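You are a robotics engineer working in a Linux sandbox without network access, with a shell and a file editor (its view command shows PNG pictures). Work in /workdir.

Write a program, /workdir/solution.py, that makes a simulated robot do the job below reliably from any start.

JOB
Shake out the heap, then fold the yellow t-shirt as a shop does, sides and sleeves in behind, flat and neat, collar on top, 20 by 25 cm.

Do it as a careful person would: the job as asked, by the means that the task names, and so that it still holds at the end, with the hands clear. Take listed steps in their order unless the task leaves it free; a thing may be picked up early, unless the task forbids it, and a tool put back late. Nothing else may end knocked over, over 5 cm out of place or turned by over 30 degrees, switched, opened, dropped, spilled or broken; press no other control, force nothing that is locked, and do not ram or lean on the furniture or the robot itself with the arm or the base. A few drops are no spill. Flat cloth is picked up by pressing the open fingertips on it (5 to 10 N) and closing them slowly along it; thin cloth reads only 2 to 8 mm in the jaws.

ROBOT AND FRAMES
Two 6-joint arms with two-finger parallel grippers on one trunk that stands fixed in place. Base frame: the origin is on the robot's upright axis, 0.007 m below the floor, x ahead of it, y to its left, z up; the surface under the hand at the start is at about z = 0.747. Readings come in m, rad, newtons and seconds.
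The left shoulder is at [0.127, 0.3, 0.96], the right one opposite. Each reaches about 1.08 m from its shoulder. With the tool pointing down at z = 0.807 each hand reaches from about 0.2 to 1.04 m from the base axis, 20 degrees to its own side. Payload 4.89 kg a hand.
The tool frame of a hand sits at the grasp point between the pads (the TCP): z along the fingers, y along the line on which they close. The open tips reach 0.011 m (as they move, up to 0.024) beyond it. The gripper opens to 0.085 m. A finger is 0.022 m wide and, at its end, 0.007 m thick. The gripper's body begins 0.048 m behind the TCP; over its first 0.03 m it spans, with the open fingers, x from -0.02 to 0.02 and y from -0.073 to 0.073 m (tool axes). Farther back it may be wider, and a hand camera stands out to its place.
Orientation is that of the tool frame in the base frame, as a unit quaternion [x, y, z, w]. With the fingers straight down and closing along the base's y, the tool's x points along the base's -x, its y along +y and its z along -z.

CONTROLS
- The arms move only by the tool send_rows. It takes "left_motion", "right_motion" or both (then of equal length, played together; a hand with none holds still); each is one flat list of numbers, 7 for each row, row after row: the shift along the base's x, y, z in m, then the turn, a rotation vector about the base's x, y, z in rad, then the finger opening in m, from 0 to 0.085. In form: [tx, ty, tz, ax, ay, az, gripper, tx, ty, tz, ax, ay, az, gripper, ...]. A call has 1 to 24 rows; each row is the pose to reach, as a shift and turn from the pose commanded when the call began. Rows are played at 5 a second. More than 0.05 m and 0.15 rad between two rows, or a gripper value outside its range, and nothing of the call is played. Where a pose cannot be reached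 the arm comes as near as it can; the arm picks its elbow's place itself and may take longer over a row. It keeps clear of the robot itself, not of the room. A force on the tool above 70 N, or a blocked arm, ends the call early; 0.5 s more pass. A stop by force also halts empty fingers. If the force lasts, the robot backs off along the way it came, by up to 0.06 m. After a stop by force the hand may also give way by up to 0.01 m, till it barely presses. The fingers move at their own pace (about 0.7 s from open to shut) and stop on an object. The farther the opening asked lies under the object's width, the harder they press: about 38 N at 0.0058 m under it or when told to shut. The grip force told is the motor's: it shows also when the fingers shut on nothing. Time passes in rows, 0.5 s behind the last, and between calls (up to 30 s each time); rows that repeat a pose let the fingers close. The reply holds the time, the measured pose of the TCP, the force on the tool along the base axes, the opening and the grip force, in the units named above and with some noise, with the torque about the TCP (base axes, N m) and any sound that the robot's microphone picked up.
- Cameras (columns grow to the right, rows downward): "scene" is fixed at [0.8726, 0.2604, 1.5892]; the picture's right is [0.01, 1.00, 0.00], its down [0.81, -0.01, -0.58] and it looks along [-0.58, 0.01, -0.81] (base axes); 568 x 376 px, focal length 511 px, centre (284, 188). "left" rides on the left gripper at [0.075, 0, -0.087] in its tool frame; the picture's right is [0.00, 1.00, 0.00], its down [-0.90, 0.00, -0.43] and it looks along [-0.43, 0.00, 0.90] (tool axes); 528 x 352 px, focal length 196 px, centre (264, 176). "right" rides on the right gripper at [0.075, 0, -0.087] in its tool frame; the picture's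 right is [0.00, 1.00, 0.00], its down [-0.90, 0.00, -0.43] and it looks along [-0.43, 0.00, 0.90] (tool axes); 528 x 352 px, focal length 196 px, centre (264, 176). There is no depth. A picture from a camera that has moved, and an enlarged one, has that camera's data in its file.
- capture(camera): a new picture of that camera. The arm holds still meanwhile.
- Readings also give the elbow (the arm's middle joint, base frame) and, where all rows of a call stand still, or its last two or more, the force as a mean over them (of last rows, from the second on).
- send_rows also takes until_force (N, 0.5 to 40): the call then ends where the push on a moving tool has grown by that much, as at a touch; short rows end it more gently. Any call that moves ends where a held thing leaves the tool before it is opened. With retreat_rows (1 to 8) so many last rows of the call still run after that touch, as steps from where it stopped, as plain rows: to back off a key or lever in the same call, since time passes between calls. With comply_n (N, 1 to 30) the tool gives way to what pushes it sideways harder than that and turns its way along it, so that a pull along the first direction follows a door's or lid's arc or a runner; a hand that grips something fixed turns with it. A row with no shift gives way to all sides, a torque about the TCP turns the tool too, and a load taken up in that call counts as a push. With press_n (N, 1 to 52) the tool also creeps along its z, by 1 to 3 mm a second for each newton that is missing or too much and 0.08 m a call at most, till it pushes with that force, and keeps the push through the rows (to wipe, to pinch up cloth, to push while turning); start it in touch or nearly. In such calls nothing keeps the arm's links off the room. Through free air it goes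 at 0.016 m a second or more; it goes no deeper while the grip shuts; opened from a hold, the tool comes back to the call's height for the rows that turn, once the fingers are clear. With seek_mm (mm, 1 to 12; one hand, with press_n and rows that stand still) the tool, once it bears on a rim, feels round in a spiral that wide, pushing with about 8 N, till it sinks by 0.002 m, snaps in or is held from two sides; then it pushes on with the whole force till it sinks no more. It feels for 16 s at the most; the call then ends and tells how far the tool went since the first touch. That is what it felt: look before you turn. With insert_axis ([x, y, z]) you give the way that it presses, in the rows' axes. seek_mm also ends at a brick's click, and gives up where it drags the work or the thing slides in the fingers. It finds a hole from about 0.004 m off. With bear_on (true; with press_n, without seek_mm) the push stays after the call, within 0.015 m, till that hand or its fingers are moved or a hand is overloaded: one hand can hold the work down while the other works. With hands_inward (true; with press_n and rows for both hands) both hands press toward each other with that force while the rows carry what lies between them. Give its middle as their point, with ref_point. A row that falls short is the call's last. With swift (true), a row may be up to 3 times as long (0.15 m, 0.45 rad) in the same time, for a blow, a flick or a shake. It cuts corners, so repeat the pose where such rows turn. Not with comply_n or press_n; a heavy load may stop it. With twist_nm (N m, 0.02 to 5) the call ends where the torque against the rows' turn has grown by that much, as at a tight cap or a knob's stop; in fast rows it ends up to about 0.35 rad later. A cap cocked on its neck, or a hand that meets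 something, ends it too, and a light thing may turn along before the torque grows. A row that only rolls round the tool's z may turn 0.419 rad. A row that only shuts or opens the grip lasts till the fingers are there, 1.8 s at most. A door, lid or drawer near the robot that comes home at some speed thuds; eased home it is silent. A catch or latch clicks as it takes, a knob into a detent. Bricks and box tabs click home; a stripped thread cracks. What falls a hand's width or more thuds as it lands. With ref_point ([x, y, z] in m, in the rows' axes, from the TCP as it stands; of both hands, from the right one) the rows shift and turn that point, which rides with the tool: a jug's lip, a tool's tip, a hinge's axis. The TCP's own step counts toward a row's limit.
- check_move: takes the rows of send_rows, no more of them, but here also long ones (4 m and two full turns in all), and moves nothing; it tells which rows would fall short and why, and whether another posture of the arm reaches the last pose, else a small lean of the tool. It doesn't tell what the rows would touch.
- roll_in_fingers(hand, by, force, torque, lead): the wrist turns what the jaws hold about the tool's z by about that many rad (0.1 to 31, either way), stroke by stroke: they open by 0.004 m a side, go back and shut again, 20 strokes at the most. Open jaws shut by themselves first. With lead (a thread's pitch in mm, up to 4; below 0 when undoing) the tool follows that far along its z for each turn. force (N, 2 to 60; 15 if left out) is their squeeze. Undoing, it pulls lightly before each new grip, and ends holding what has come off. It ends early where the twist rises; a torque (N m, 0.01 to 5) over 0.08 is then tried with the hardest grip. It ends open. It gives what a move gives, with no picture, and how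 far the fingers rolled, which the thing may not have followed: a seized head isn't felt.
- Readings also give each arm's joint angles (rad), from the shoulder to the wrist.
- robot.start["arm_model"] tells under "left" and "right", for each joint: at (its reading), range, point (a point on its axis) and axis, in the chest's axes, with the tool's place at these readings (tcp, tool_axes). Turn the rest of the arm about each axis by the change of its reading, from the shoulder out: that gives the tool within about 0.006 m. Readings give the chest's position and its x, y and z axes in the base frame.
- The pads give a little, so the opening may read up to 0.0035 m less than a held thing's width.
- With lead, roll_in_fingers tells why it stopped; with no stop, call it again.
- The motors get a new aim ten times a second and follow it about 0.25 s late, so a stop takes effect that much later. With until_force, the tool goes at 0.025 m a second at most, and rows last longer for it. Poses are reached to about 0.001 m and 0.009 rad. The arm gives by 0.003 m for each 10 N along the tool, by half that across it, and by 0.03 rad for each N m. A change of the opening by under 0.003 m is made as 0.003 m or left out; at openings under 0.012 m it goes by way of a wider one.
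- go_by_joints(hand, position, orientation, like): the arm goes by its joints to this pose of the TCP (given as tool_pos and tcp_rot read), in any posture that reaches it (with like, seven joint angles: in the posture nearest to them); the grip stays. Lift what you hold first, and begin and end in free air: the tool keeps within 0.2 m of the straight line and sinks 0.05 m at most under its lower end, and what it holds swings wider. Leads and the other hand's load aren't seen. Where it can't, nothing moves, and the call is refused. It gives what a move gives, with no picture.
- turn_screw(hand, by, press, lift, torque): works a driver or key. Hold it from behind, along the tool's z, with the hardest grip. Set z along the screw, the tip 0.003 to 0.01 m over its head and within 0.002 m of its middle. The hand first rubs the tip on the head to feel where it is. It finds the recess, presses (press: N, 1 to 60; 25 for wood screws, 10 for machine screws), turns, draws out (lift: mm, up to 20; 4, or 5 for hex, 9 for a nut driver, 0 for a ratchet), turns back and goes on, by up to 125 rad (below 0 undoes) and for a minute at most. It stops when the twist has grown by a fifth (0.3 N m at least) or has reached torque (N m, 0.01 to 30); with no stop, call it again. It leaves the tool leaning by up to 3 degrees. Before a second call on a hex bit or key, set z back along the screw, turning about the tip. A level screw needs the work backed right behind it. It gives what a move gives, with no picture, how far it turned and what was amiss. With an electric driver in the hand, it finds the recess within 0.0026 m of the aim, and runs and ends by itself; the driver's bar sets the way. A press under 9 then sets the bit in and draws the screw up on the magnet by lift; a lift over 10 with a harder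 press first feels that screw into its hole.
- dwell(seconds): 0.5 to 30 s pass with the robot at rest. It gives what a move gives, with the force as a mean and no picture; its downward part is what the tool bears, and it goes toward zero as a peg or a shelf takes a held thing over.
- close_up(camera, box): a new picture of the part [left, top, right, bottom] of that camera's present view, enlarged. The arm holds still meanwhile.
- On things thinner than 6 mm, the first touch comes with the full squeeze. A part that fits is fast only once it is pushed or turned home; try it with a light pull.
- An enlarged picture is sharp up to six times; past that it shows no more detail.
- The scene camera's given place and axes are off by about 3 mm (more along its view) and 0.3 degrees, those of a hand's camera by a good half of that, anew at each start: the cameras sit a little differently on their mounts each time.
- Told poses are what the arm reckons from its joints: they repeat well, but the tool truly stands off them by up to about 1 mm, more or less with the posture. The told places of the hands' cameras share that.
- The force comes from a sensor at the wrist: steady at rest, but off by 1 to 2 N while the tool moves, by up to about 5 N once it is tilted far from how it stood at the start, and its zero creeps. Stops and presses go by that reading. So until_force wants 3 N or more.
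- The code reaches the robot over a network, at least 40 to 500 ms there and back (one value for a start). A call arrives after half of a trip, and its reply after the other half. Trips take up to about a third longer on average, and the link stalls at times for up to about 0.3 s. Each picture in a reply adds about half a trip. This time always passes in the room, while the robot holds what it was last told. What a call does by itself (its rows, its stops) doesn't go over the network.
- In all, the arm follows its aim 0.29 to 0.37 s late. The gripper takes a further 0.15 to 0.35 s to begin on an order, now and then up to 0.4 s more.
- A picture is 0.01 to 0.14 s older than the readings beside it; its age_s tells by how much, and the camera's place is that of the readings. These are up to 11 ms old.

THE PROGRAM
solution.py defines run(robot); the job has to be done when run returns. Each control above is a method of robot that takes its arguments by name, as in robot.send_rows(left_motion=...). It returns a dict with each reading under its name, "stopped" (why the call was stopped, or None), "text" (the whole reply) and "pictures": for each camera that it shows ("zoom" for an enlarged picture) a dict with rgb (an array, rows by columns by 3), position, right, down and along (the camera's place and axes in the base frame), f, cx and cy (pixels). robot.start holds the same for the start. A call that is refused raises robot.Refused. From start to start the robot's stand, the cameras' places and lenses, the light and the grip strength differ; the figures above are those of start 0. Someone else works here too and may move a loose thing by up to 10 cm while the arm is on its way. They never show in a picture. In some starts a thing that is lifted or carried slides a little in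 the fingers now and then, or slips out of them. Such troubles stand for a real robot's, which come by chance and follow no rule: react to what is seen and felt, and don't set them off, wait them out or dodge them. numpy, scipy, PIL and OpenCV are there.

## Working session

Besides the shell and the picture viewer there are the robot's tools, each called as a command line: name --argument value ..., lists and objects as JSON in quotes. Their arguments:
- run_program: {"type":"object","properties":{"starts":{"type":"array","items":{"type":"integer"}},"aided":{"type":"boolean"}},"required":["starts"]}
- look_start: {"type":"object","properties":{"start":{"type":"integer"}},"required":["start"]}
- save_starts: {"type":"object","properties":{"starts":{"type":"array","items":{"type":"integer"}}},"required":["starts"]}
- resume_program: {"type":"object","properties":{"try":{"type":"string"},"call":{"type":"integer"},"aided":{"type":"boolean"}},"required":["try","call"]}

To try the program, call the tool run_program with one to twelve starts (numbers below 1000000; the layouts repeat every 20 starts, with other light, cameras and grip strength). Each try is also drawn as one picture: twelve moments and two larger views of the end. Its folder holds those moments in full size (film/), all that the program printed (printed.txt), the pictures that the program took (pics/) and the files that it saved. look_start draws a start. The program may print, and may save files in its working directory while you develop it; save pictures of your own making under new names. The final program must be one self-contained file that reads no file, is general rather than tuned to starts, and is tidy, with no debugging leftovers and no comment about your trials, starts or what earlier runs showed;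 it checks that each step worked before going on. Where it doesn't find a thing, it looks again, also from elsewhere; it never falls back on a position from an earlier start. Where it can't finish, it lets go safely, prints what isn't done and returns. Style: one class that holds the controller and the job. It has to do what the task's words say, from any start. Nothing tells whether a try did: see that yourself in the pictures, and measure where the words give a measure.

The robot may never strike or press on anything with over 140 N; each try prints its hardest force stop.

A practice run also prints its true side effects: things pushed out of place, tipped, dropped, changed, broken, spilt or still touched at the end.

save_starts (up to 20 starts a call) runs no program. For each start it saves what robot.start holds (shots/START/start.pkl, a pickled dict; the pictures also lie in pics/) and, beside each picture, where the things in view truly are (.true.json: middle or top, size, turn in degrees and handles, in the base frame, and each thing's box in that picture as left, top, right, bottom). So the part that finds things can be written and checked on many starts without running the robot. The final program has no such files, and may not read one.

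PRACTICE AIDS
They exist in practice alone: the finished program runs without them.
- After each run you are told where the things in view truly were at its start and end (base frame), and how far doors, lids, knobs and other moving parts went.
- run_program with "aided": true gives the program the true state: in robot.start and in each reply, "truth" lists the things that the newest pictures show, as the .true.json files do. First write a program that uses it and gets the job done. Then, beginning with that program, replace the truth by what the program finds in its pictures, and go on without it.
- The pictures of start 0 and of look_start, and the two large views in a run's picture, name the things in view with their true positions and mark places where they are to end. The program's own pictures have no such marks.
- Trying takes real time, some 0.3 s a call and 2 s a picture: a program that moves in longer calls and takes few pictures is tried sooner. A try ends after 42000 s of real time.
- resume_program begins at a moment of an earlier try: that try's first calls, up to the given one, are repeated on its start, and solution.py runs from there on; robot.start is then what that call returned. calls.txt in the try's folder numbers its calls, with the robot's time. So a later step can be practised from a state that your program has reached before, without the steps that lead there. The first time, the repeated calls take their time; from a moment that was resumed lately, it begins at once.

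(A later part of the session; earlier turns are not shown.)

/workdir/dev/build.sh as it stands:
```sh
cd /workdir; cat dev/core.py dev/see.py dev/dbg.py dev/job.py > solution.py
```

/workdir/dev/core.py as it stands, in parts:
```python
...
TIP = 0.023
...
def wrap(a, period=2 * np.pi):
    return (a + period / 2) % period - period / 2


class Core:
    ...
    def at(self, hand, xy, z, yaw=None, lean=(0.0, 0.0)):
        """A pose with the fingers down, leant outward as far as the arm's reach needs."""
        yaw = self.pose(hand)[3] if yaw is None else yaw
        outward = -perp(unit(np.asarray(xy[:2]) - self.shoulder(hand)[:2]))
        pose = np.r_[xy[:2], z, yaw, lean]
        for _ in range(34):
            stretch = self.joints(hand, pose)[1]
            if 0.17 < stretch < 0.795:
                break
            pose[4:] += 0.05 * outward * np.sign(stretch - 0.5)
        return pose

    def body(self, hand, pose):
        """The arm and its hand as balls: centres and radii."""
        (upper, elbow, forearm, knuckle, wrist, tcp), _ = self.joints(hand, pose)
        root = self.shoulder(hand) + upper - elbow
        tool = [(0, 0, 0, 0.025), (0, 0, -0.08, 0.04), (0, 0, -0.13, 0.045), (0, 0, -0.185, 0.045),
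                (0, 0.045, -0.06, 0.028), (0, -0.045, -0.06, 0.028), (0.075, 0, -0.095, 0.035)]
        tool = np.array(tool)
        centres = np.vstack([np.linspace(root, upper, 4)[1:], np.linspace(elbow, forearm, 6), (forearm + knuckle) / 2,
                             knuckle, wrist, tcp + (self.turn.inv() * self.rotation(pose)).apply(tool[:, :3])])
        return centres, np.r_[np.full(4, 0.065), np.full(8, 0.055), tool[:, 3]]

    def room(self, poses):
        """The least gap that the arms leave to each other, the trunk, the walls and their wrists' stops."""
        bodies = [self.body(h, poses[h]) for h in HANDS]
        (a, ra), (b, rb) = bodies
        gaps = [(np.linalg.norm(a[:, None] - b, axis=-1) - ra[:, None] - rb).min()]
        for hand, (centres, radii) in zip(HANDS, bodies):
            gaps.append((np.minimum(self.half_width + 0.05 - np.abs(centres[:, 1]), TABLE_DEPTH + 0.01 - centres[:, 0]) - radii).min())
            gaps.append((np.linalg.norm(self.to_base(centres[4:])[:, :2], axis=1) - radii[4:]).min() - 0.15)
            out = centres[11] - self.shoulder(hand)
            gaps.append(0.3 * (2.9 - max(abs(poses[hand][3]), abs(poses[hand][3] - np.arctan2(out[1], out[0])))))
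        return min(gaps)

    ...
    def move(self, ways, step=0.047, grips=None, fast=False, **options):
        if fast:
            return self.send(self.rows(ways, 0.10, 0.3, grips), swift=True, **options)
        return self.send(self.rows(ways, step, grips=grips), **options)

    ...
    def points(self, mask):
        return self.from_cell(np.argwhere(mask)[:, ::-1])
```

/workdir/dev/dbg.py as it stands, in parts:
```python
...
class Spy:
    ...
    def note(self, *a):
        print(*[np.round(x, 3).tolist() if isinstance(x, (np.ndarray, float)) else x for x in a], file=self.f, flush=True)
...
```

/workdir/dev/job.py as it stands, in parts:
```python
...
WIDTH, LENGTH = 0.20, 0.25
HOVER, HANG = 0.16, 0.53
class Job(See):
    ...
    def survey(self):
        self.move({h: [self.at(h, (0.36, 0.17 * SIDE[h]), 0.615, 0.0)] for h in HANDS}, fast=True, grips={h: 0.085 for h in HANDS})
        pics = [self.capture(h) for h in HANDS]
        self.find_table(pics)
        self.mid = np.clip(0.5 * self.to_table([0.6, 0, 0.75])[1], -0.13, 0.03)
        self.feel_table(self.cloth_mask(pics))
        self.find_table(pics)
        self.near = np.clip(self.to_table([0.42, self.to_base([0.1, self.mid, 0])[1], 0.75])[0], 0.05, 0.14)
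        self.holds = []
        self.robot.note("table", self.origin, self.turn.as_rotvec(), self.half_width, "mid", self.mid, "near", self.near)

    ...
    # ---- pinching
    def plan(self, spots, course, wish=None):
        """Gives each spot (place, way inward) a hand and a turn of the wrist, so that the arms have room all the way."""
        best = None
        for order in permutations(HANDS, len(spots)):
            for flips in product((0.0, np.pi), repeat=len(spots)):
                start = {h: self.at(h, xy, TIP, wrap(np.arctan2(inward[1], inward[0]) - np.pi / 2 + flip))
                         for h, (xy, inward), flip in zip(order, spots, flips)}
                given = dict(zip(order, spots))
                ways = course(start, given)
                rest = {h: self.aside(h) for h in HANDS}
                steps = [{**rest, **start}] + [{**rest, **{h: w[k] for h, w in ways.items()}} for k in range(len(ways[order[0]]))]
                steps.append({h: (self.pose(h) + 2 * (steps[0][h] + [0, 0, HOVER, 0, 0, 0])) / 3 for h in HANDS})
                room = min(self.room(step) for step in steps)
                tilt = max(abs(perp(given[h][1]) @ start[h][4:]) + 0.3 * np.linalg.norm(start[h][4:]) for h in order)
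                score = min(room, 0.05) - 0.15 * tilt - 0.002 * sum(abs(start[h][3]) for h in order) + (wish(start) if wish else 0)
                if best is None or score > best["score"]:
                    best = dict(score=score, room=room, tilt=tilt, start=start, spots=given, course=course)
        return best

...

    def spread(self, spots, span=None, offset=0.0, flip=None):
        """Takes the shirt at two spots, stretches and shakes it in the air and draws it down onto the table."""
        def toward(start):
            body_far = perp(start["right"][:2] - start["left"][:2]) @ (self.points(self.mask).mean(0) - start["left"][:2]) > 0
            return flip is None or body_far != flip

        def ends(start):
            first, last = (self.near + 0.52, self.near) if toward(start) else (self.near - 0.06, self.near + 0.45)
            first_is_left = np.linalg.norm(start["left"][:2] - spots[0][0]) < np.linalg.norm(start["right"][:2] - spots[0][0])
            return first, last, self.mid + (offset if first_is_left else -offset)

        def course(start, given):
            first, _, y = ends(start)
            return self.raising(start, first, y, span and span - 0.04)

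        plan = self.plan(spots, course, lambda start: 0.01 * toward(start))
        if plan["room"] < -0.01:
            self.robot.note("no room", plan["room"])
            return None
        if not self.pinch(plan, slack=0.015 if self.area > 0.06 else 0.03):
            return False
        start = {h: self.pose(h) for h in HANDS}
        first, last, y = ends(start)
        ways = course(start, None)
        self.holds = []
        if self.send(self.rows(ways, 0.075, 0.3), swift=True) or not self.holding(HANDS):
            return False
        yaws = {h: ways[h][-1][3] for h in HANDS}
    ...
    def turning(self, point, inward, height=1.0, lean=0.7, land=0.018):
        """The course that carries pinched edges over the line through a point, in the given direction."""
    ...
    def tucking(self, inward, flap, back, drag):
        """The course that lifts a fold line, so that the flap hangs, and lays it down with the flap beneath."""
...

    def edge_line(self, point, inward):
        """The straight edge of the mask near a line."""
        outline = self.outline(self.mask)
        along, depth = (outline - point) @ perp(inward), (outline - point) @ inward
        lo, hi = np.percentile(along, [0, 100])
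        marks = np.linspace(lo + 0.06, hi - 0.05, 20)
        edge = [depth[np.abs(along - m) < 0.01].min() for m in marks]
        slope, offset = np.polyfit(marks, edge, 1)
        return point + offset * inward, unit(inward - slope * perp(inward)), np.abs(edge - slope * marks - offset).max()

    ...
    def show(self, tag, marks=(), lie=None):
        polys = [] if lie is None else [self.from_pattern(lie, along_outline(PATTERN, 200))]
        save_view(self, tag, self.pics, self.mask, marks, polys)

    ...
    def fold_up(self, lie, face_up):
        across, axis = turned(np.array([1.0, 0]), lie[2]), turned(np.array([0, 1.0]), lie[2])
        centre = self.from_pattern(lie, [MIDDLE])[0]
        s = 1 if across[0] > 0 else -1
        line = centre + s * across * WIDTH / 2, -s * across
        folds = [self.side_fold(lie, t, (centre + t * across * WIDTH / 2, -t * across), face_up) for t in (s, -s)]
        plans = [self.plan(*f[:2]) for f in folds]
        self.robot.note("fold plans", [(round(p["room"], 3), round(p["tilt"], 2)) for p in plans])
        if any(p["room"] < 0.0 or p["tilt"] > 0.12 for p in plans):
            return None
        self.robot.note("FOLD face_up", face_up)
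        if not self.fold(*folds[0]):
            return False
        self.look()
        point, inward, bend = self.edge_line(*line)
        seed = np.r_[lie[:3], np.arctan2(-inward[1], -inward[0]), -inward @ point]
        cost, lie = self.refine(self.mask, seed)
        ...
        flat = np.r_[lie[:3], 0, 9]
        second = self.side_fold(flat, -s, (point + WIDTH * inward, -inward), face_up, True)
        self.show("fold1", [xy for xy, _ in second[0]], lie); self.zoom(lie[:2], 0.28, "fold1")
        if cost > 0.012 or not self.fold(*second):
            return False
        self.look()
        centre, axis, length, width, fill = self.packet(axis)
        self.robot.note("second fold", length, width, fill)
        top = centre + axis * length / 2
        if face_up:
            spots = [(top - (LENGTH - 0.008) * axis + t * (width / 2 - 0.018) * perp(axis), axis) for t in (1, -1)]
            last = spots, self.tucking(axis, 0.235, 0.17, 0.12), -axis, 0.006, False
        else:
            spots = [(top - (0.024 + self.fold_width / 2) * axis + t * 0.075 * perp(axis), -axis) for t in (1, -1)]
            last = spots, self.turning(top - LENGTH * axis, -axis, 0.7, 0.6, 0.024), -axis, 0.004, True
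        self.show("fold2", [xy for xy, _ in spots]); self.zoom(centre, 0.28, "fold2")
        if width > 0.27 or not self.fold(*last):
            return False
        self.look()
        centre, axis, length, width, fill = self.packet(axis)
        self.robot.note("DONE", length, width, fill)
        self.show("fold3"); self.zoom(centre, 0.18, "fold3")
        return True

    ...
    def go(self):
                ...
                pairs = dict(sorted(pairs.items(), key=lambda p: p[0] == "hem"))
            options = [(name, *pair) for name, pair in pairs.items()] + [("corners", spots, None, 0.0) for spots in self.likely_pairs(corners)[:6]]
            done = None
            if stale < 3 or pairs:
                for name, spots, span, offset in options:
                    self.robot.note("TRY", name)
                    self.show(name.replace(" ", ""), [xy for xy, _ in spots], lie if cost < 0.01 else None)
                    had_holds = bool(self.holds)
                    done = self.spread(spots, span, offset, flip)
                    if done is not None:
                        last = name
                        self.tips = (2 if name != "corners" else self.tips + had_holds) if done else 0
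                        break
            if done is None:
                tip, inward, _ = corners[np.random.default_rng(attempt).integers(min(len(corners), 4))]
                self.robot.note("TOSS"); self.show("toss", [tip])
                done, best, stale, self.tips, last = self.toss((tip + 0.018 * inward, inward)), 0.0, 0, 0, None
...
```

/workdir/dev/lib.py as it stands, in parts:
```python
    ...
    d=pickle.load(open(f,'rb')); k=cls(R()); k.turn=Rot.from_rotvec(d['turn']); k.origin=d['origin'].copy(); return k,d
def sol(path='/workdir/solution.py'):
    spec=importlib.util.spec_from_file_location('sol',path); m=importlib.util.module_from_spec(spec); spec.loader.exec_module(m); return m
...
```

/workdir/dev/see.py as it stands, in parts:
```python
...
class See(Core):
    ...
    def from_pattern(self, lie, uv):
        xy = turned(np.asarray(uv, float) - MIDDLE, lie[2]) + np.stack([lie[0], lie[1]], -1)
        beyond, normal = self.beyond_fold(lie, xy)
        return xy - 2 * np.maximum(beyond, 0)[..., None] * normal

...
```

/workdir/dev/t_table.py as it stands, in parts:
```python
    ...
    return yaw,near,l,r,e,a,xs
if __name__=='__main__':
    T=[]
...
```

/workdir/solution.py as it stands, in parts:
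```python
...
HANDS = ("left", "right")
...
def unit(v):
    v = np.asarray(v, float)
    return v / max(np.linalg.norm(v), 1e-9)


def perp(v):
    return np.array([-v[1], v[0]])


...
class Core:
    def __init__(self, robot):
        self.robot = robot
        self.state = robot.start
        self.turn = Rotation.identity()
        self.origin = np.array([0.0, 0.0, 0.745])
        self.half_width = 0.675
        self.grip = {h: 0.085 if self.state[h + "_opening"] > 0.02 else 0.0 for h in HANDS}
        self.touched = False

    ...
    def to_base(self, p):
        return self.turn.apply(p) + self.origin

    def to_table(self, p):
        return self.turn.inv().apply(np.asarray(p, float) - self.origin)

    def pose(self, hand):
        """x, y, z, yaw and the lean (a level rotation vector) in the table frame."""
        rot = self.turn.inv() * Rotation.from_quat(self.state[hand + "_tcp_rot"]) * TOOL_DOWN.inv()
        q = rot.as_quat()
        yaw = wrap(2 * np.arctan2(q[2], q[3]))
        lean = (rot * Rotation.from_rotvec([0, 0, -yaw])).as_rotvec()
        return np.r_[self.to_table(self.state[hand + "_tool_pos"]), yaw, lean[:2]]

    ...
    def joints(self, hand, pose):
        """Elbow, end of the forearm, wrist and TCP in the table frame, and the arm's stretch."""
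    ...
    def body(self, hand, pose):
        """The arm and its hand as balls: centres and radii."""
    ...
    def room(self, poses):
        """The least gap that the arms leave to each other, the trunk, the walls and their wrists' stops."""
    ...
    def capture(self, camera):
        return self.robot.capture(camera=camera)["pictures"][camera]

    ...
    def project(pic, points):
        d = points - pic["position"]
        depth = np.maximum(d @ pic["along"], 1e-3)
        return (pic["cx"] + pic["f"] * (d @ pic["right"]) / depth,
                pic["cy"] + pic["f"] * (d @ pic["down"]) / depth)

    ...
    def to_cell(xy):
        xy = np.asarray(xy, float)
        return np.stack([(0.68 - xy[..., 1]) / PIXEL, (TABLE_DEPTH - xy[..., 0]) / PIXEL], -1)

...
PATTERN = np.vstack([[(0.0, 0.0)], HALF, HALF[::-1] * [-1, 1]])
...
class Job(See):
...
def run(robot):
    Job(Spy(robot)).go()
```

```bash
cd /workdir; cat > dev/mock.py <<'E'
"""Offline stand-in for the robot: row limits, reach, room; the cloth is an ideal sheet."""
import pickle, sys, os, json, numpy as np, cv2, importlib.util
from scipy.spatial.transform import Rotation as Rot
TAB={0:(4.25,.268,.18),1:(4.25,.288,.172),2:(-7.25,.42,.112),4:(-11,.328,-.074),5:(-9.75,.328,-.068),6:(-8.75,.364,-.04),7:(9.5,.284,.18),10:(-9,.3,-.04),11:(0,.196,.162),12:(-1,.204,.186),13:(10.25,.316,.154),14:(-4.75,.348,.108),3:(-4,.36,.13)}
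def load():
    spec=importlib.util.spec_from_file_location('sol','/workdir/solution.py'); m=importlib.util.module_from_spec(spec); spec.loader.exec_module(m); return m
M=load(); HANDS=M.HANDS; unit,perp=M.unit,M.perp
g=np.stack(np.meshgrid(np.arange(-.27,.27,.004),np.arange(-.47,.01,.004)),-1).reshape(-1,2)
G=np.array([p for p in g if cv2.pointPolygonTest(M.PATTERN.astype('f4'),tuple(map(float,p)),True)>0.001])
G=np.vstack([[(-.172,-.465),(.172,-.465),(.262,-.107),(-.262,-.107),(0,0)],G])
def refl(P,p,n):
    d=(P-p)@n; return P-2*np.maximum(d,0)[:,None]*n
class Mock:
    class Refused(Exception): pass
    def __init__(s,n,seed=0):
        s.start=pickle.load(open(f'/workdir/shots/{n}/start.pkl','rb')); s.st={k:v for k,v in s.start.items() if k not in('pictures',)}
        y,near,c=TAB[n]; s.k=M.Job(s); s.k.turn=Rot.from_euler('z',y,degrees=True); s.k.origin=s.k.turn.apply([near,c,0.742]); s.k.half_width=.675
        s.n=0; s.warn=[]; s.mins=dict(room=9,stretch=0); s.rng=np.random.default_rng(n+100*seed); s.held={}; s.awake=0
        P=G.copy()
        for i in range(3): P=refl(P,P.mean(0),unit(s.rng.normal(size=2)))
        s.P=P-P.mean(0)+(.3,0); s.track=[]
    def reply(s,**kw):
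        B=s.k.to_base(np.c_[s.P[:5],np.zeros(5)]).round(3).tolist()
        return {**s.st,'text':'','pictures':{},'stopped':None,'truth':[dict(name='shirt',own_corners=B[:4],neck=B[4],lies_open=0)],**kw}
    def audit(s):
        s.k.state=s.st; poses={h:s.k.pose(h) for h in HANDS}
        for h in HANDS:
            J,st=s.k.joints(h,poses[h]); s.mins['stretch']=max(s.mins['stretch'],st)
            if st>0.812: s.warn.append((s.n,h,'reach',round(st,3)))
            if st<0.15: s.warn.append((s.n,h,'folded',round(st,3)))
            c,r=s.k.body(h,poses[h])
            if (c[:,2]-r)[np.arange(len(r))!=12].min()<0.005: s.warn.append((s.n,h,'low',round((c[:,2]-r).min(),3)))
        r=s.k.room(poses); s.mins['room']=min(s.mins['room'],r)
        if r<0.0: s.warn.append((s.n,'room',round(r,3)))
        return poses
    def release(s,poses):
        H=list(s.held); top=max(t[H[0]][2] for t in s.track); end={h:poses[h][:2] for h in H}; way=unit(np.mean([end[h]-s.track[-4][h][:2] for h in H],0))
        if top>0.4 and len(H)==2:
            a,b=(G[s.held[h][0]] for h in H); n=perp(unit(b-a)); n*=-np.sign(((G-a)@n).mean()); P=refl(G,a+0.03*n,n)
            e=unit(end[H[1]]-end[H[0]]); m=perp(e)*np.sign(perp(e)@way)
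            s.P=(end[H[0]]+end[H[1]])/2+np.outer((P-(a+b)/2)@unit(b-a),e)+np.outer((P-a)@n,m)
        elif top>0.4:
            a=G[s.held[H[0]][0]]; d=G-a; u=unit(d.mean(0)); s.P=end[H[0]]-np.outer(np.linalg.norm(d,axis=1),way)+np.outer(0.4*d@perp(u),perp(way))
        else:
            st={h:s.held[h][1] for h in H}; mv=np.mean([end[h]-st[h] for h in H],0); c=np.mean(list(st.values()),0)
            if abs(s.held[H[0]][2])<0.005:
                s.P=refl(s.P,c,way)+mv
            else: s.P=refl(s.P,c+mv/2-0.008*way,-way)
        s.held={}; s.track=[]
    def send_rows(s,left_motion=None,right_motion=None,swift=False,until_force=None,press_n=None,**kw):
        s.n+=1; R_={h:np.array(m).reshape(-1,7) for h,m in (('left',left_motion),('right',right_motion)) if m is not None}
        n=len(next(iter(R_.values()))); assert 1<=n<=24 and all(len(m)==n for m in R_.values())
        k=3 if swift else 1; P={h:(np.array(s.st[h+'_tool_pos']),Rot.from_quat(s.st[h+'_tcp_rot'])) for h in R_}; stopped=None
        for h,m in R_.items():
            mm=np.vstack([np.zeros(7),m]); R=Rot.from_rotvec(mm[:,3:6])
            assert np.linalg.norm(np.diff(mm[:,:3],axis=0),axis=1).max()<=0.05*k,('step',s.n,np.linalg.norm(np.diff(mm[:,:3],axis=0),axis=1))
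            assert (R[1:]*R[:-1].inv()).magnitude().max()<=0.15*k,('turn',s.n,(R[1:]*R[:-1].inv()).magnitude())
            assert m[:,6].min()>=0 and m[:,6].max()<=0.085
        was=bool(s.held)
        for i in range(n):
            for h,m in R_.items():
                p=P[h][0]+m[i,:3]
                if p[2]<0.742+0.023:
                    if until_force: stopped='touch'
                    elif p[2]<0.742+0.018: s.warn.append((s.n,h,'ram',round(p[2],3)))
                    p[2]=0.742+0.023
                s.st[h+'_tool_pos']=p.tolist(); s.st[h+'_tcp_rot']=(Rot.from_rotvec(m[i,3:6])*P[h][1]).as_quat().tolist(); s.st[h+'_opening']=max(m[i,6],0.004)
            poses=s.audit()
            for h,m in R_.items():
                if press_n and m[i,6]==0 and h not in s.held:
                    d=np.linalg.norm(s.P-s.k.to_table(P[h][0])[:2],axis=1)
                    if d.min()>0.01: s.st[h+'_opening']=0.0; s.warn.append((s.n,h,'miss',round(d.min(),3)))
                    else: s.held[h]=(np.argmin(d+0.002*s.rng.random(len(d))),poses[h][:2],np.linalg.norm(m[i,:3]))
            if s.held:
                s.track.append(poses)
                if any(m[i,6]>0.01 for h,m in R_.items() if h in s.held):
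                    if len(s.track)>4: s.release(poses)
                    s.held={}; s.track=[]
            if until_force and len(s.held)==2 and np.linalg.norm(poses['left'][:2]-poses['right'][:2])>np.linalg.norm(G[s.held['left'][0]]-G[s.held['right'][0]]): stopped='taut'
            if stopped: break
        dt=0.2*(i+1)*(9 if until_force else 1)+0.8+(0.8 if press_n else 0); s.st['time_s']=round(s.st['time_s']+dt,1); s.awake+=dt*(was or bool(s.held))
        return s.reply(stopped=stopped)
    def dwell(s,seconds): s.n+=1; return s.reply()
    def picture(s,camera,box=None):
        if camera=='scene': return dict(s.start['pictures']['scene'])
        R=Rot.from_quat(s.st[camera+'_tcp_rot']); p=dict(position=np.array(s.st[camera+'_tool_pos'])+R.apply([.075,0,-.087]),right=R.apply([0,1,0]),down=R.apply([-.9024,0,-.4307]),along=R.apply([-.4307,0,.9024]),f=196.,cx=264.,cy=176.,rgb=np.zeros((352,528,3),'u1'))
        h,w=p['rgb'].shape[:2]
        if box is not None:
            z=min(w/(box[2]-box[0]),h/(box[3]-box[1])); p.update(f=p['f']*z,cx=w/2-((box[0]+box[2])/2-p['cx'])*z,cy=h/2-((box[1]+box[3])/2-p['cy'])*z)
        u,v=np.meshgrid(np.arange(w),np.arange(h)); d=p['along']+(u[...,None]-p['cx'])/p['f']*p['right']+(v[...,None]-p['cy'])/p['f']*p['down']
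        t=(0.742-p['position'][2])/np.minimum(d[...,2],-1e-3); X=s.k.to_table((p['position']+t[...,None]*d).reshape(-1,3)).reshape(h,w,3)
        im=np.full((h,w,3),90,'u1'); x,y=X[...,0],X[...,1]
        im[(x>-0.005)&(x<0.805)&(abs(y)<0.68)]=(140,70,30); im[(x>0.005)&(x<0.795)&(abs(y)<0.67)]=(160,165,175)
        m=np.zeros(s.k.SHAPE,'u1'); c=s.k.to_cell(s.P).round().astype(int); m[c[:,1].clip(0,429),c[:,0].clip(0,679)]=1; m=cv2.dilate(m,np.ones((3,3),'u1'))
        c=s.k.to_cell(X[...,:2]).astype('f4'); im[cv2.remap(m,c[...,0],c[...,1],cv2.INTER_NEAREST)>0]=(180,135,25)
        p['rgb']=im; return p
    def capture(s,camera): s.n+=1; return s.reply(pictures={camera:s.picture(camera)})
    def close_up(s,camera,box): s.n+=1; return s.reply(pictures={'zoom':s.picture(camera,box)})
def trial(n,seed=0):
    d=f'/tmp/mock/start{n}'; os.system(f'rm -rf {d}'); os.makedirs(d,exist_ok=True); os.chdir(d); r=Mock(n,seed); M.run(r)
    seen={}
    for w in r.warn: seen[w[:-1]]=w[-1]
    print(n,'sim',r.st['time_s'],'awake',round(r.awake),'calls',r.n,{k:round(float(v),3) for k,v in r.mins.items()},[(*k,float(v)) for k,v in seen.items()][:8])
    if os.path.exists('log.txt'): print('   ',' | '.join(l.strip()[:60] for l in open('log.txt') if l.split()[0] in('TRY','TOSS','FOLD','DONE','FAILED','no','fold')))
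if __name__=='__main__':
    for n in map(int,sys.argv[1:]): trial(n,int(os.environ.get('SEED',0)))
E
sh dev/build.sh; time python3 dev/mock.py 0 1 2
```

```text
0 sim 93.6 awake 54 calls 67 {'room': -0.038, 'stretch': 0.794} [(63, 'room', -0.038)]
    TRY corners | TRY hem | fold plans [(np.float64(0.05), np.float64(0.0)), (np.float64 | FOLD face_up False | DONE 0.248 0.204 0.972
1 sim 93.6 awake 54 calls 66 {'room': -0.069, 'stretch': 0.834} [(57, 'room', -0.058), (60, 'room', -0.058), (61, 'room', -0.059), (62, 'room', -0.018), (62, 'left', 'reach', 0.834), (63, 'room', -0.014)]
    TRY corners | TRY side a | fold plans [(np.float64(0.098), np.float64(0.0)), (np.float6 | FOLD face_up False | DONE 0.248 0.207 0.958
2 sim 136.0 awake 91 calls 96 {'room': 0.085, 'stretch': 0.795} []
    TRY corners | TRY hem | fold plans [(np.float64(0.076), np.float64(0.28)), (np.float | TRY hem | fold plans [(np.float64(0.027), np.float64(0.0)), (np.float6 | TRY hem | fold plans [(np.float64(0.027), np.float64(0.0)), (np.float6 | TRY hem | fold plans [(np.float64(0.027), np.float64(0.0)), (np.float6 | TRY hem | fold plans [(np.float64(-0.019), np.float64(0.07)), (np.floa
real	0m22.656s
user	0m27.979s
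sys	0m1.374s
```

```bash
cd /workdir; ls dev; for s in 0 1 2; do echo == $s; grep -E "^(plan|fold|FOLD|table|TRY|first|second|span|no )" /tmp/mock/start$s/log.txt | cut -c1-230; done; grep -E "^#6[0-4] " /tmp/mock/start0/log.txt | cut -c1-250
```

```text
base.py
build.sh
core.py
dbg.py
e1.py
e2.py
e3.py
e4.py
job.py
kin.py
lib.py
load.txt
m_left0.png
m_left1.png
m_right0.png
m_right1.png
m_scene0.png
m_scene1.png
mock.py
mont.py
o.png
o2.png
ortho0.py
see.py
t_fit.py
t_shape.py
t_table.py
t_wall.py
== 0
table [0.252, 0.199, 0.742] [0.0, 0.0, 0.074] 0.676 mid -0.112 near 0.14
TRY corners
plan room 0.108 tilt 0.0 {'right': [0.185, -0.169, 0.023, -0.801, 0.0, 0.0], 'left': [0.359, 0.138, 0.023, -0.418, 0.0, 0.0]}
span 0.428 [0.0, 0.0, 0.0] [0.0, 0.0, 0.0]
TRY hem
plan room 0.065 tilt 0.0 {'left': [0.449, -0.271, 0.023, 0.101, 0.0, 0.0], 'right': [0.139, -0.314, 0.023, 0.156, 0.0, 0.0]}
span 0.34 [0.0, 0.0, 0.0] [0.0, 0.0, 0.0]
fold plans [(np.float64(0.05), np.float64(0.0)), (np.float64(0.092), np.float64(0.0))]
FOLD face_up False
plan room 0.05 tilt 0.0 {'left': [0.469, -0.35, 0.023, 0.0, 0.0, 0.0], 'right': [0.134, -0.26, 0.023, 0.0, 0.0, 0.0]}
first fold: off -0.004 turn 0.0 bend 0.0 cost 0.001 u 0.103
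plan room 0.092 tilt 0.0 {'left': [0.469, 0.129, 0.023, 0.0, 0.0, 0.0], 'right': [0.134, 0.039, 0.023, 0.0, 0.0, 0.0]}
second fold 0.466 0.204 0.987
plan room 0.012 tilt 0.0 {'left': [0.54, -0.037, 0.023, -1.571, 0.0, 0.0], 'right': [0.54, -0.187, 0.023, 1.571, 0.0, 0.0]}
== 1
table [0.276, 0.193, 0.742] [0.0, 0.0, 0.074] 0.676 mid -0.108 near 0.136
TRY corners
plan room 0.116 tilt 0.0 {'left': [0.172, 0.143, 0.023, 0.881, 0.0, 0.0], 'right': [0.384, -0.033, 0.023, 1.386, 0.0, 0.0]}
span 0.352 [0.0, 0.0, 0.0] [0.0, 0.0, 0.0]
TRY side a
plan room 0.063 tilt 0.0 {'right': [0.173, -0.47, 0.023, -0.069, 0.0, 0.0], 'left': [0.469, -0.289, 0.023, 1.017, 0.0, 0.0]}
span 0.37 [0.0, 0.0, 0.0] [0.0, 0.0, 0.0]
fold plans [(np.float64(0.098), np.float64(0.0)), (np.float64(0.077), np.float64(0.0))]
FOLD face_up False
plan room 0.098 tilt 0.0 {'left': [0.601, -0.081, 0.023, 1.339, 0.0, 0.0], 'right': [0.436, -0.386, 0.023, 1.339, 0.0, 0.0]}
first fold: off -0.005 turn -0.002 bend 0.001 cost 0.001 u 0.104
plan room 0.077 tilt 0.0 {'left': [0.135, 0.029, 0.023, 1.341, 0.0, 0.0], 'right': [0.145, -0.318, 0.023, 1.341, 0.0, 0.0]}
second fold 0.467 0.207 0.974
plan room -0.06 tilt 0.0 {'right': [0.312, 0.06, 0.023, -0.232, 0.0, 0.0], 'left': [0.458, 0.026, 0.023, -0.232, 0.0, 0.0]}
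== 2
table [0.429, 0.058, 0.742] [0.0, 0.0, -0.127] 0.676 mid -0.018 near 0.05
TRY corners
plan room 0.18 tilt 0.0 {'right': [0.282, -0.225, 0.023, -0.61, 0.0, 0.0], 'left': [0.268, 0.153, 0.023, -0.248, 0.0, 0.0]}
span 0.489 [0.0, 0.0, 0.0] [0.0, 0.0, 0.0]
TRY hem
plan room 0.14 tilt 0.0 {'left': [0.215, 0.251, 0.023, -1.231, 0.0, 0.0], 'right': [0.326, -0.04, 0.023, -1.1, 0.0, 0.0]}
span 0.34 [0.0, 0.0, 0.0] [0.0, 0.0, 0.0]
fold plans [(np.float64(0.076), np.float64(0.28)), (np.float64(0.043), np.float64(0.0))]
TRY hem
plan room 0.124 tilt 0.0 {'right': [0.051, -0.175, 0.023, 1.567, 0.0, 0.0], 'left': [0.051, 0.135, 0.023, -1.569, 0.0, 0.0]}
span 0.34 [0.0, 0.0, 0.0] [0.0, 0.0, 0.0]
fold plans [(np.float64(0.027), np.float64(0.0)), (np.float64(-0.018), np.float64(0.07))]
TRY hem
plan room 0.126 tilt 0.129 {'left': [0.497, 0.138, 0.023, 1.545, -0.019, -0.098], 'right': [0.497, -0.173, 0.023, 1.57, 0.0, 0.0]}
span 0.34 [0.0, 0.0, 0.0] [0.0, 0.0, 0.0]
fold plans [(np.float64(0.027), np.float64(0.0)), (np.float64(-0.019), np.float64(0.07))]
TRY hem
plan room 0.125 tilt 0.127 {'left': [0.496, 0.142, 0.023, -1.508, -0.018, -0.098], 'right': [0.496, -0.174, 0.023, 1.511, 0.0, 0.0]}
span 0.34 [0.0, 0.0, 0.0] [0.0, 0.0, 0.0]
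fold plans [(np.float64(0.027), np.float64(0.0)), (np.float64(-0.019), np.float64(0.07))]
TRY hem
plan room 0.125 tilt 0.127 {'left': [0.496, 0.142, 0.023, -1.508, -0.018, -0.098], 'right': [0.496, -0.174, 0.023, 1.511, 0.0, 0.0]}
span 0.34 [0.0, 0.0, 0.0] [0.0, 0.0, 0.0]
fold plans [(np.float64(-0.019), np.float64(0.07)), (np.float64(0.027), np.float64(0.0))]
#60 real 5 cpu 0.1 sim 82.0 capture {'camera': 'right'}
#61 real 5 cpu 0.1 sim 83.4 send_rows {'left_motion': 3, 'right_motion': 3} | l [0.7951806354624426, 0.20248643654711007, 0.769] F[0.0, 0.0, 0.0] o0.04 g0.2 | r [0.8062969089917524, 0.052898908782187226, 0.769] F[0.0, 0.0, 0.0] o0.04 g0.0
#62 real 5 cpu 0.0 sim 86.2 send_rows {'left_motion': 6, 'right_motion': 6, 'press_n': 7.0} | l [0.7752356317604528, 0.2010042667432021, 0.769] F[0.0, 0.0, 0.0] o0.004 g0.2 | r [0.7863519052897627, 0.051416738978279225, 0.769] F[0.0, 0.0, 0.0] o0.004
#63 real 5 cpu 0.0 sim 91.2 send_rows {'left_motion': 21, 'right_motion': 21} | l [0.3334669865121847, 0.16817518553149996, 0.8539827191429226] F[0.0, 0.0, 0.0] o0.028 g0.2 | r [0.3445832600414945, 0.018587657766577087, 0.8539827191429226] F[0.0, 0.0
#64 real 5 cpu 0.0 sim 93.6 send_rows {'left_motion': 8, 'right_motion': 8, 'swift': True} | l [0.5084151802111463, 0.2561496985972155, 1.302] F[0.0, 0.0, 0.0] o0.085 g0.2 | r [0.5306477272697661, -0.04302535693263024, 1.302] F[0.0, 0.0, 0.0] o0.085 
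```

```bash
cd /workdir; python3 - <<'E'
from PIL import Image
fs=['runs/005_start11/pics/000_scene.png','runs/005_start0/pics/055_scene.png','runs/006_start3/pics/'+sorted(f for f in __import__('os').listdir('runs/006_start3/pics') if f.endswith('scene.png'))[-1],'runs/007_start14/pics/'+sorted(f for f in __import__('os').listdir('runs/007_start14/pics') if f.endswith('scene.png'))[-1]]
ims=[Image.open(f).convert('RGB') for f in fs]
M=Image.new('RGB',(568*2,376*2))
for k,i in enumerate(ims): M.paste(i,((k%2)*568,(k//2)*376))
M.save('dev/o.png')
E
ls runs/006_start3/film | head -20
```

```text
00_0s.png
01_6s.png
02_13s.png
03_13s.png
04_20s.png
05_27s.png
06_33s.png
07_39s.png
08_46s.png
09_46s.png
10_51s.png
11_51s.png
```

View /workdir/dev/o.png

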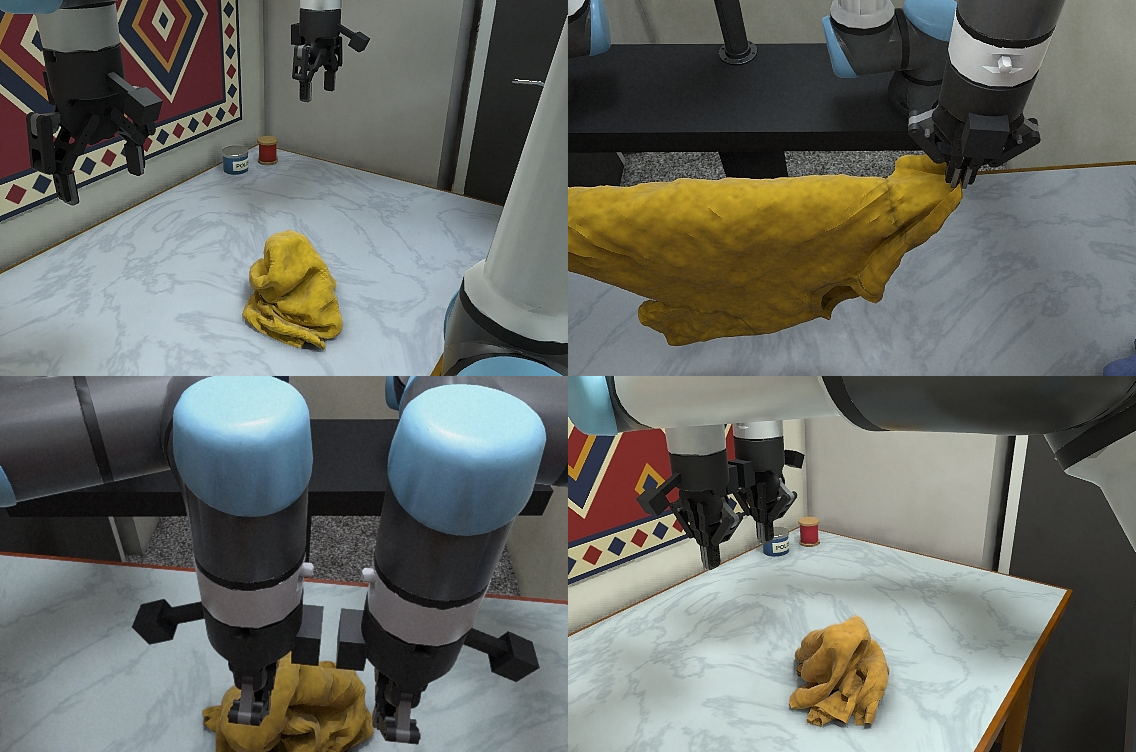

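View /workdir/runs/005_start11/film.png

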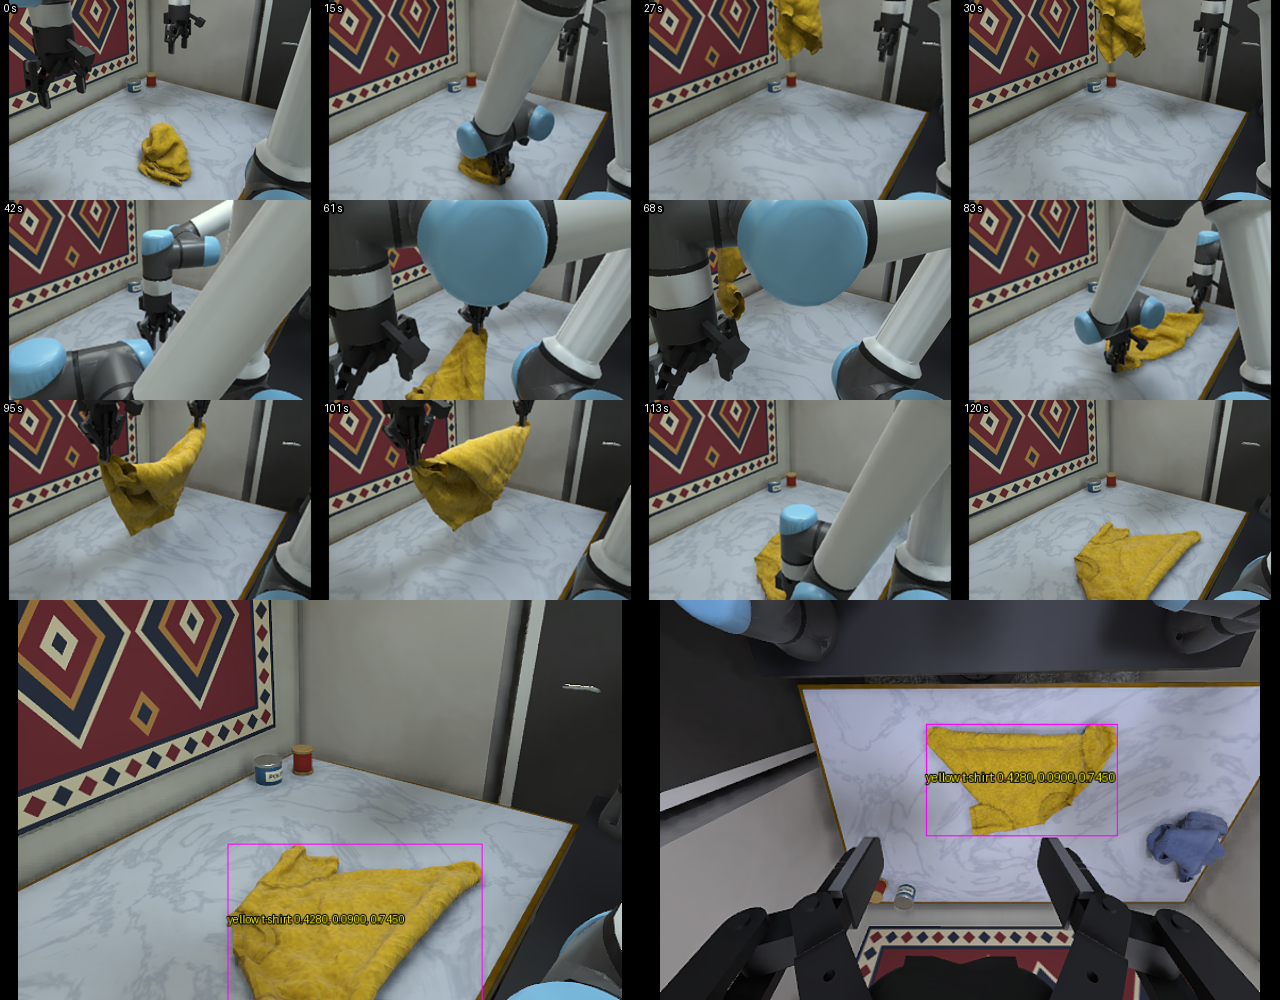

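```bash
cd /workdir; python3 - <<'E'
s=open('dev/core.py').read()
s=s.replace("np.r_[np.full(4, 0.065), np.full(8, 0.055), tool[:, 3]]","np.r_[np.full(4, 0.06), np.full(8, 0.048), tool[:, 3]]")
s=s.replace("radii[4:]).min() - 0.15)","radii[4:]).min() - 0.07)")
s=s.replace("(0, 0, -0.13, 0.045), (0, 0, -0.185, 0.045),","(-0.015, 0, -0.13, 0.045), (0, 0, -0.185, 0.045),")
s=s.replace("0.17 < stretch < 0.795","0.17 < stretch < 0.80")
open('dev/core.py','w').write(s)
s=open('dev/job.py').read()
s=s.replace('''    def plan(self, spots, course, wish=None):''','''    def plan(self, spots, course, wish=None, free=False):''')
s=s.replace('''                start = {h: self.at(h, xy, TIP, wrap(np.arctan2(inward[1], inward[0]) - np.pi / 2 + flip))
                         for h, (xy, inward), flip in zip(order, spots, flips)}
                given = dict(zip(order, spots))
''','''                start, given = {}, {}
                for h, (xy, inward), flip in zip(order, spots, flips):
                    lean = self.at(h, xy, TIP, 0.0)[4:]
                    if free and np.linalg.norm(lean) > 0.06:
                        inward = unit(lean) * np.sign(lean @ inward)
                    start[h] = np.r_[xy, TIP, wrap(np.arctan2(inward[1], inward[0]) - np.pi / 2 + flip), lean]
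                    given[h] = xy, inward
''')
s=s.replace('''    def spread(self, spots, span=None, offset=0.0, flip=None):
        """Takes the shirt at two spots, stretches and shakes it in the air and draws it down onto the table."""
        def toward(start):
            body_far = perp(start["right"][:2] - start["left"][:2]) @ (self.points(self.mask).mean(0) - start["left"][:2]) > 0
            return flip is None or body_far != flip
''','''    def spread(self, spots, span=None, offset=0.0, flip=None, strict=False):
        """Takes the shirt at two spots, stretches and shakes it in the air and draws it down onto the table."""
        centre = self.points(self.mask).mean(0)

        def natural(start):
            body_far = perp(start["right"][:2] - start["left"][:2]) @ (centre - start["left"][:2]) > 0
            return flip is None or body_far != flip

        def toward(start):
            return natural(start) or not (strict and self.near > 0.1)
''')
s=s.replace('''        plan = self.plan(spots, course, lambda start: 0.01 * toward(start))
        if plan["room"] < -0.01:
            self.robot.note("no room", plan["room"])
            return None
''','''        plan = self.plan(spots, course, lambda start: 0.06 * natural(start), True)
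        if plan["room"] < -0.005 or plan["tilt"] > 0.25 or strict and toward(plan["start"]) and not natural(plan["start"]):
            self.robot.note("no room", plan["room"], plan["tilt"])
            return None
''')
s=s.replace("done = self.spread(spots, span, offset, flip)","done = self.spread(spots, span, offset, flip, name == 'hem')")
s=s.replace('''        plans = [self.plan(*f[:2]) for f in folds]
        self.robot.note("fold plans", [(round(p["room"], 3), round(p["tilt"], 2)) for p in plans])
        if any(p["room"] < 0.0 or p["tilt"] > 0.12 for p in plans):''','''        plans = [self.plan(*f[:2]) for f in folds + [self.last_fold(self.from_pattern(lie, [(0, 0.007)])[0], axis, WIDTH, face_up)]]
        self.robot.note("fold plans", [(round(float(p["room"]), 3), round(float(p["tilt"]), 2)) for p in plans])
        if any(p["room"] < -0.005 or p["tilt"] > 0.16 for p in plans):''')
old=s[s.index("        top = centre + axis * length / 2"):s.index('        self.show("fold2"')]
s=s.replace(old,"        last = self.last_fold(centre + axis * length / 2, axis, width, face_up)\n")
s=s.replace('self.show("fold2", [xy for xy, _ in spots])','self.show("fold2", [xy for xy, _ in last[0]])')
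s=s.replace('''    def edge_line(self''','''    def last_fold(self, top, axis, width, face_up):
        if face_up:
            spots = [(top - (LENGTH - 0.008) * axis + t * (width / 2 - 0.018) * perp(axis), axis) for t in (1, -1)]
            return spots, self.tucking(axis, 0.235, 0.17, 0.10), -axis, 0.008, False
        spots = [(top - (0.024 + self.fold_width / 2) * axis + t * 0.075 * perp(axis), -axis) for t in (1, -1)]
        return spots, self.turning(top - LENGTH * axis, -axis, 0.7, 0.6, 0.03), -axis, 0.006, True

    def edge_line(self''')
s=s.replace("[0], 0.05, 0.14)","[0], 0.04, 0.14)")
s=s.replace('''        self.move({h: [self.at(h, start[h][:2], HOVER''','''XXX''')
open('dev/job.py','w').write(s)
E
sh dev/build.sh; time python3 dev/mock.py 0 1 2 3 4 5 6 7 10 11 13 14 | cut -c1-700
```

```text
0 sim 93.6 awake 54 calls 67 {'room': 0.03, 'stretch': 0.8} []
    TRY corners | TRY hem | fold plans [(0.064, 0.0), (0.104, 0.0), (0.03, 0.0)] | FOLD face_up False | DONE 0.248 0.204 0.972
1 sim 117.2 awake 71 calls 81 {'room': 0.032, 'stretch': 0.812} [(67, 'left', 'reach', 0.812)]
    TRY corners | TRY side a | fold plans [(0.103, 0.0), (0.082, 0.0), (-0.046, 0.0)] | TRY hem | fold plans [(0.064, 0.0), (0.107, 0.0), (0.03, 0.0)] | FOLD face_up False | DONE 0.246 0.204 0.971
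2 sim 115.8 awake 69 calls 81 {'room': 0.02, 'stretch': 0.848} [(57, 'right', 'reach', 0.848), (58, 'right', 'reach', 0.814), (67, 'left', 'reach', 0.832)]
    TRY corners | TRY side b | fold plans [(0.129, 0.12), (0.129, 0.0), (-0.045, 0.0)] | TRY hem | fold plans [(0.097, 0.0), (0.077, 0.0), (0.03, 0.0)] | FOLD face_up False | DONE 0.25 0.204 0.975
3 sim 92.0 awake 52 calls 68 {'room': 0.03, 'stretch': 0.851} [(44, 'right', 'reach', 0.851), (45, 'right', 'reach', 0.812)]
    TRY corners | TRY hem | fold plans [(0.097, 0.0), (0.077, 0.0), (0.03, 0.0)] | FOLD face_up False | DONE 0.262 0.204 0.942
4 sim 98.4 awake 59 calls 67 {'room': -0.025, 'stretch': 0.847} [(42, 'left', 'reach', 0.847), (42, 'room', -0.005), (43, 'room', -0.004), (52, 'right', 'reach', 0.839)]
    TRY corners | TRY hem | fold plans [(0.021, 0.0), (0.05, 0.0), (0.044, 0.0)] | FOLD face_up True | DONE 0.244 0.204 0.967
5 sim 138.6 awake 95 calls 96 {'room': 0.09, 'stretch': 0.799} []
    TRY corners | TRY hem | fold plans [(0.104, 0.0), (0.062, 0.0), (0.03, 0.18)] | TRY hem | fold plans [(0.104, 0.0), (0.061, 0.0), (0.03, 0.18)] | TRY hem | fold plans [(0.104, 0.0), (0.061, 0.0), (0.03, 0.18)] | TRY hem | fold plans [(0.102, 0.0), (0.054, 0.0), (0.03, 0.18)] | TRY hem | fold plans [(0.102, 0.0), (0.054, 0.0), (0.03, 0.18)]
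6 sim 118.6 awake 72 calls 81 {'room': 0.034, 'stretch': 0.844} [(67, 'left', 'reach', 0.844), (68, 'left', 'reach', 0.825)]
    TRY corners | TRY side a | TRY hem | fold plans [(0.085, 0.0), (0.084, 0.0), (0.03, 0.06)] | FOLD face_up False | DONE 0.246 0.206 0.967
7 sim 96.6 awake 56 calls 67 {'room': -0.008, 'stretch': 0.841} [(42, 'left', 'reach', 0.841), (43, 'left', 'reach', 0.82), (52, 'room', -0.008), (53, 'room', -0.004)]
    TRY corners | TRY hem | fold plans [(0.047, 0.0), (0.026, 0.0), (0.044, 0.0)] | FOLD face_up True | DONE 0.244 0.2 0.973
10 sim 117.2 awake 70 calls 81 {'room': 0.032, 'stretch': 0.838} [(67, 'left', 'reach', 0.838), (68, 'left', 'reach', 0.819)]
    TRY corners | TRY side a | fold plans [(0.129, 0.38), (0.129, 0.0), (-0.042, 0.0)] | TRY hem | fold plans [(0.085, 0.0), (0.084, 0.0), (0.03, 0.12)] | FOLD face_up False | DONE 0.251 0.206 0.955
11 sim 95.2 awake 56 calls 67 {'room': 0.039, 'stretch': 0.846} [(42, 'left', 'reach', 0.837), (52, 'right', 'reach', 0.846), (53, 'right', 'reach', 0.822)]
    TRY corners | TRY hem | fold plans [(0.055, 0.0), (0.099, 0.0), (0.044, 0.0)] | FOLD face_up True | DONE 0.244 0.204 0.972
13 sim 113.0 awake 67 calls 81 {'room': 0.022, 'stretch': 0.861} [(67, 'left', 'reach', 0.825), (77, 'left', 'reach', 0.861), (77, 'right', 'reach', 0.86), (78, 'right', 'reach', 0.822)]
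    TRY corners | TRY side b | TRY hem | fold plans [(0.032, 0.04), (0.041, 0.0), (0.03, 0.0)] | FOLD face_up False | DONE 0.25 0.206 0.952
14 sim 93.6 awake 54 calls 66 {'room': 0.03, 'stretch': 0.852} [(52, 'right', 'reach', 0.852)]
    TRY corners | TRY hem | fold plans [(0.079, 0.0), (0.097, 0.0), (0.03, 0.0)] | FOLD face_up False | DONE 0.25 0.204 0.969
real	1m22.711s
user	1m44.288s
sys	0m4.676s
```

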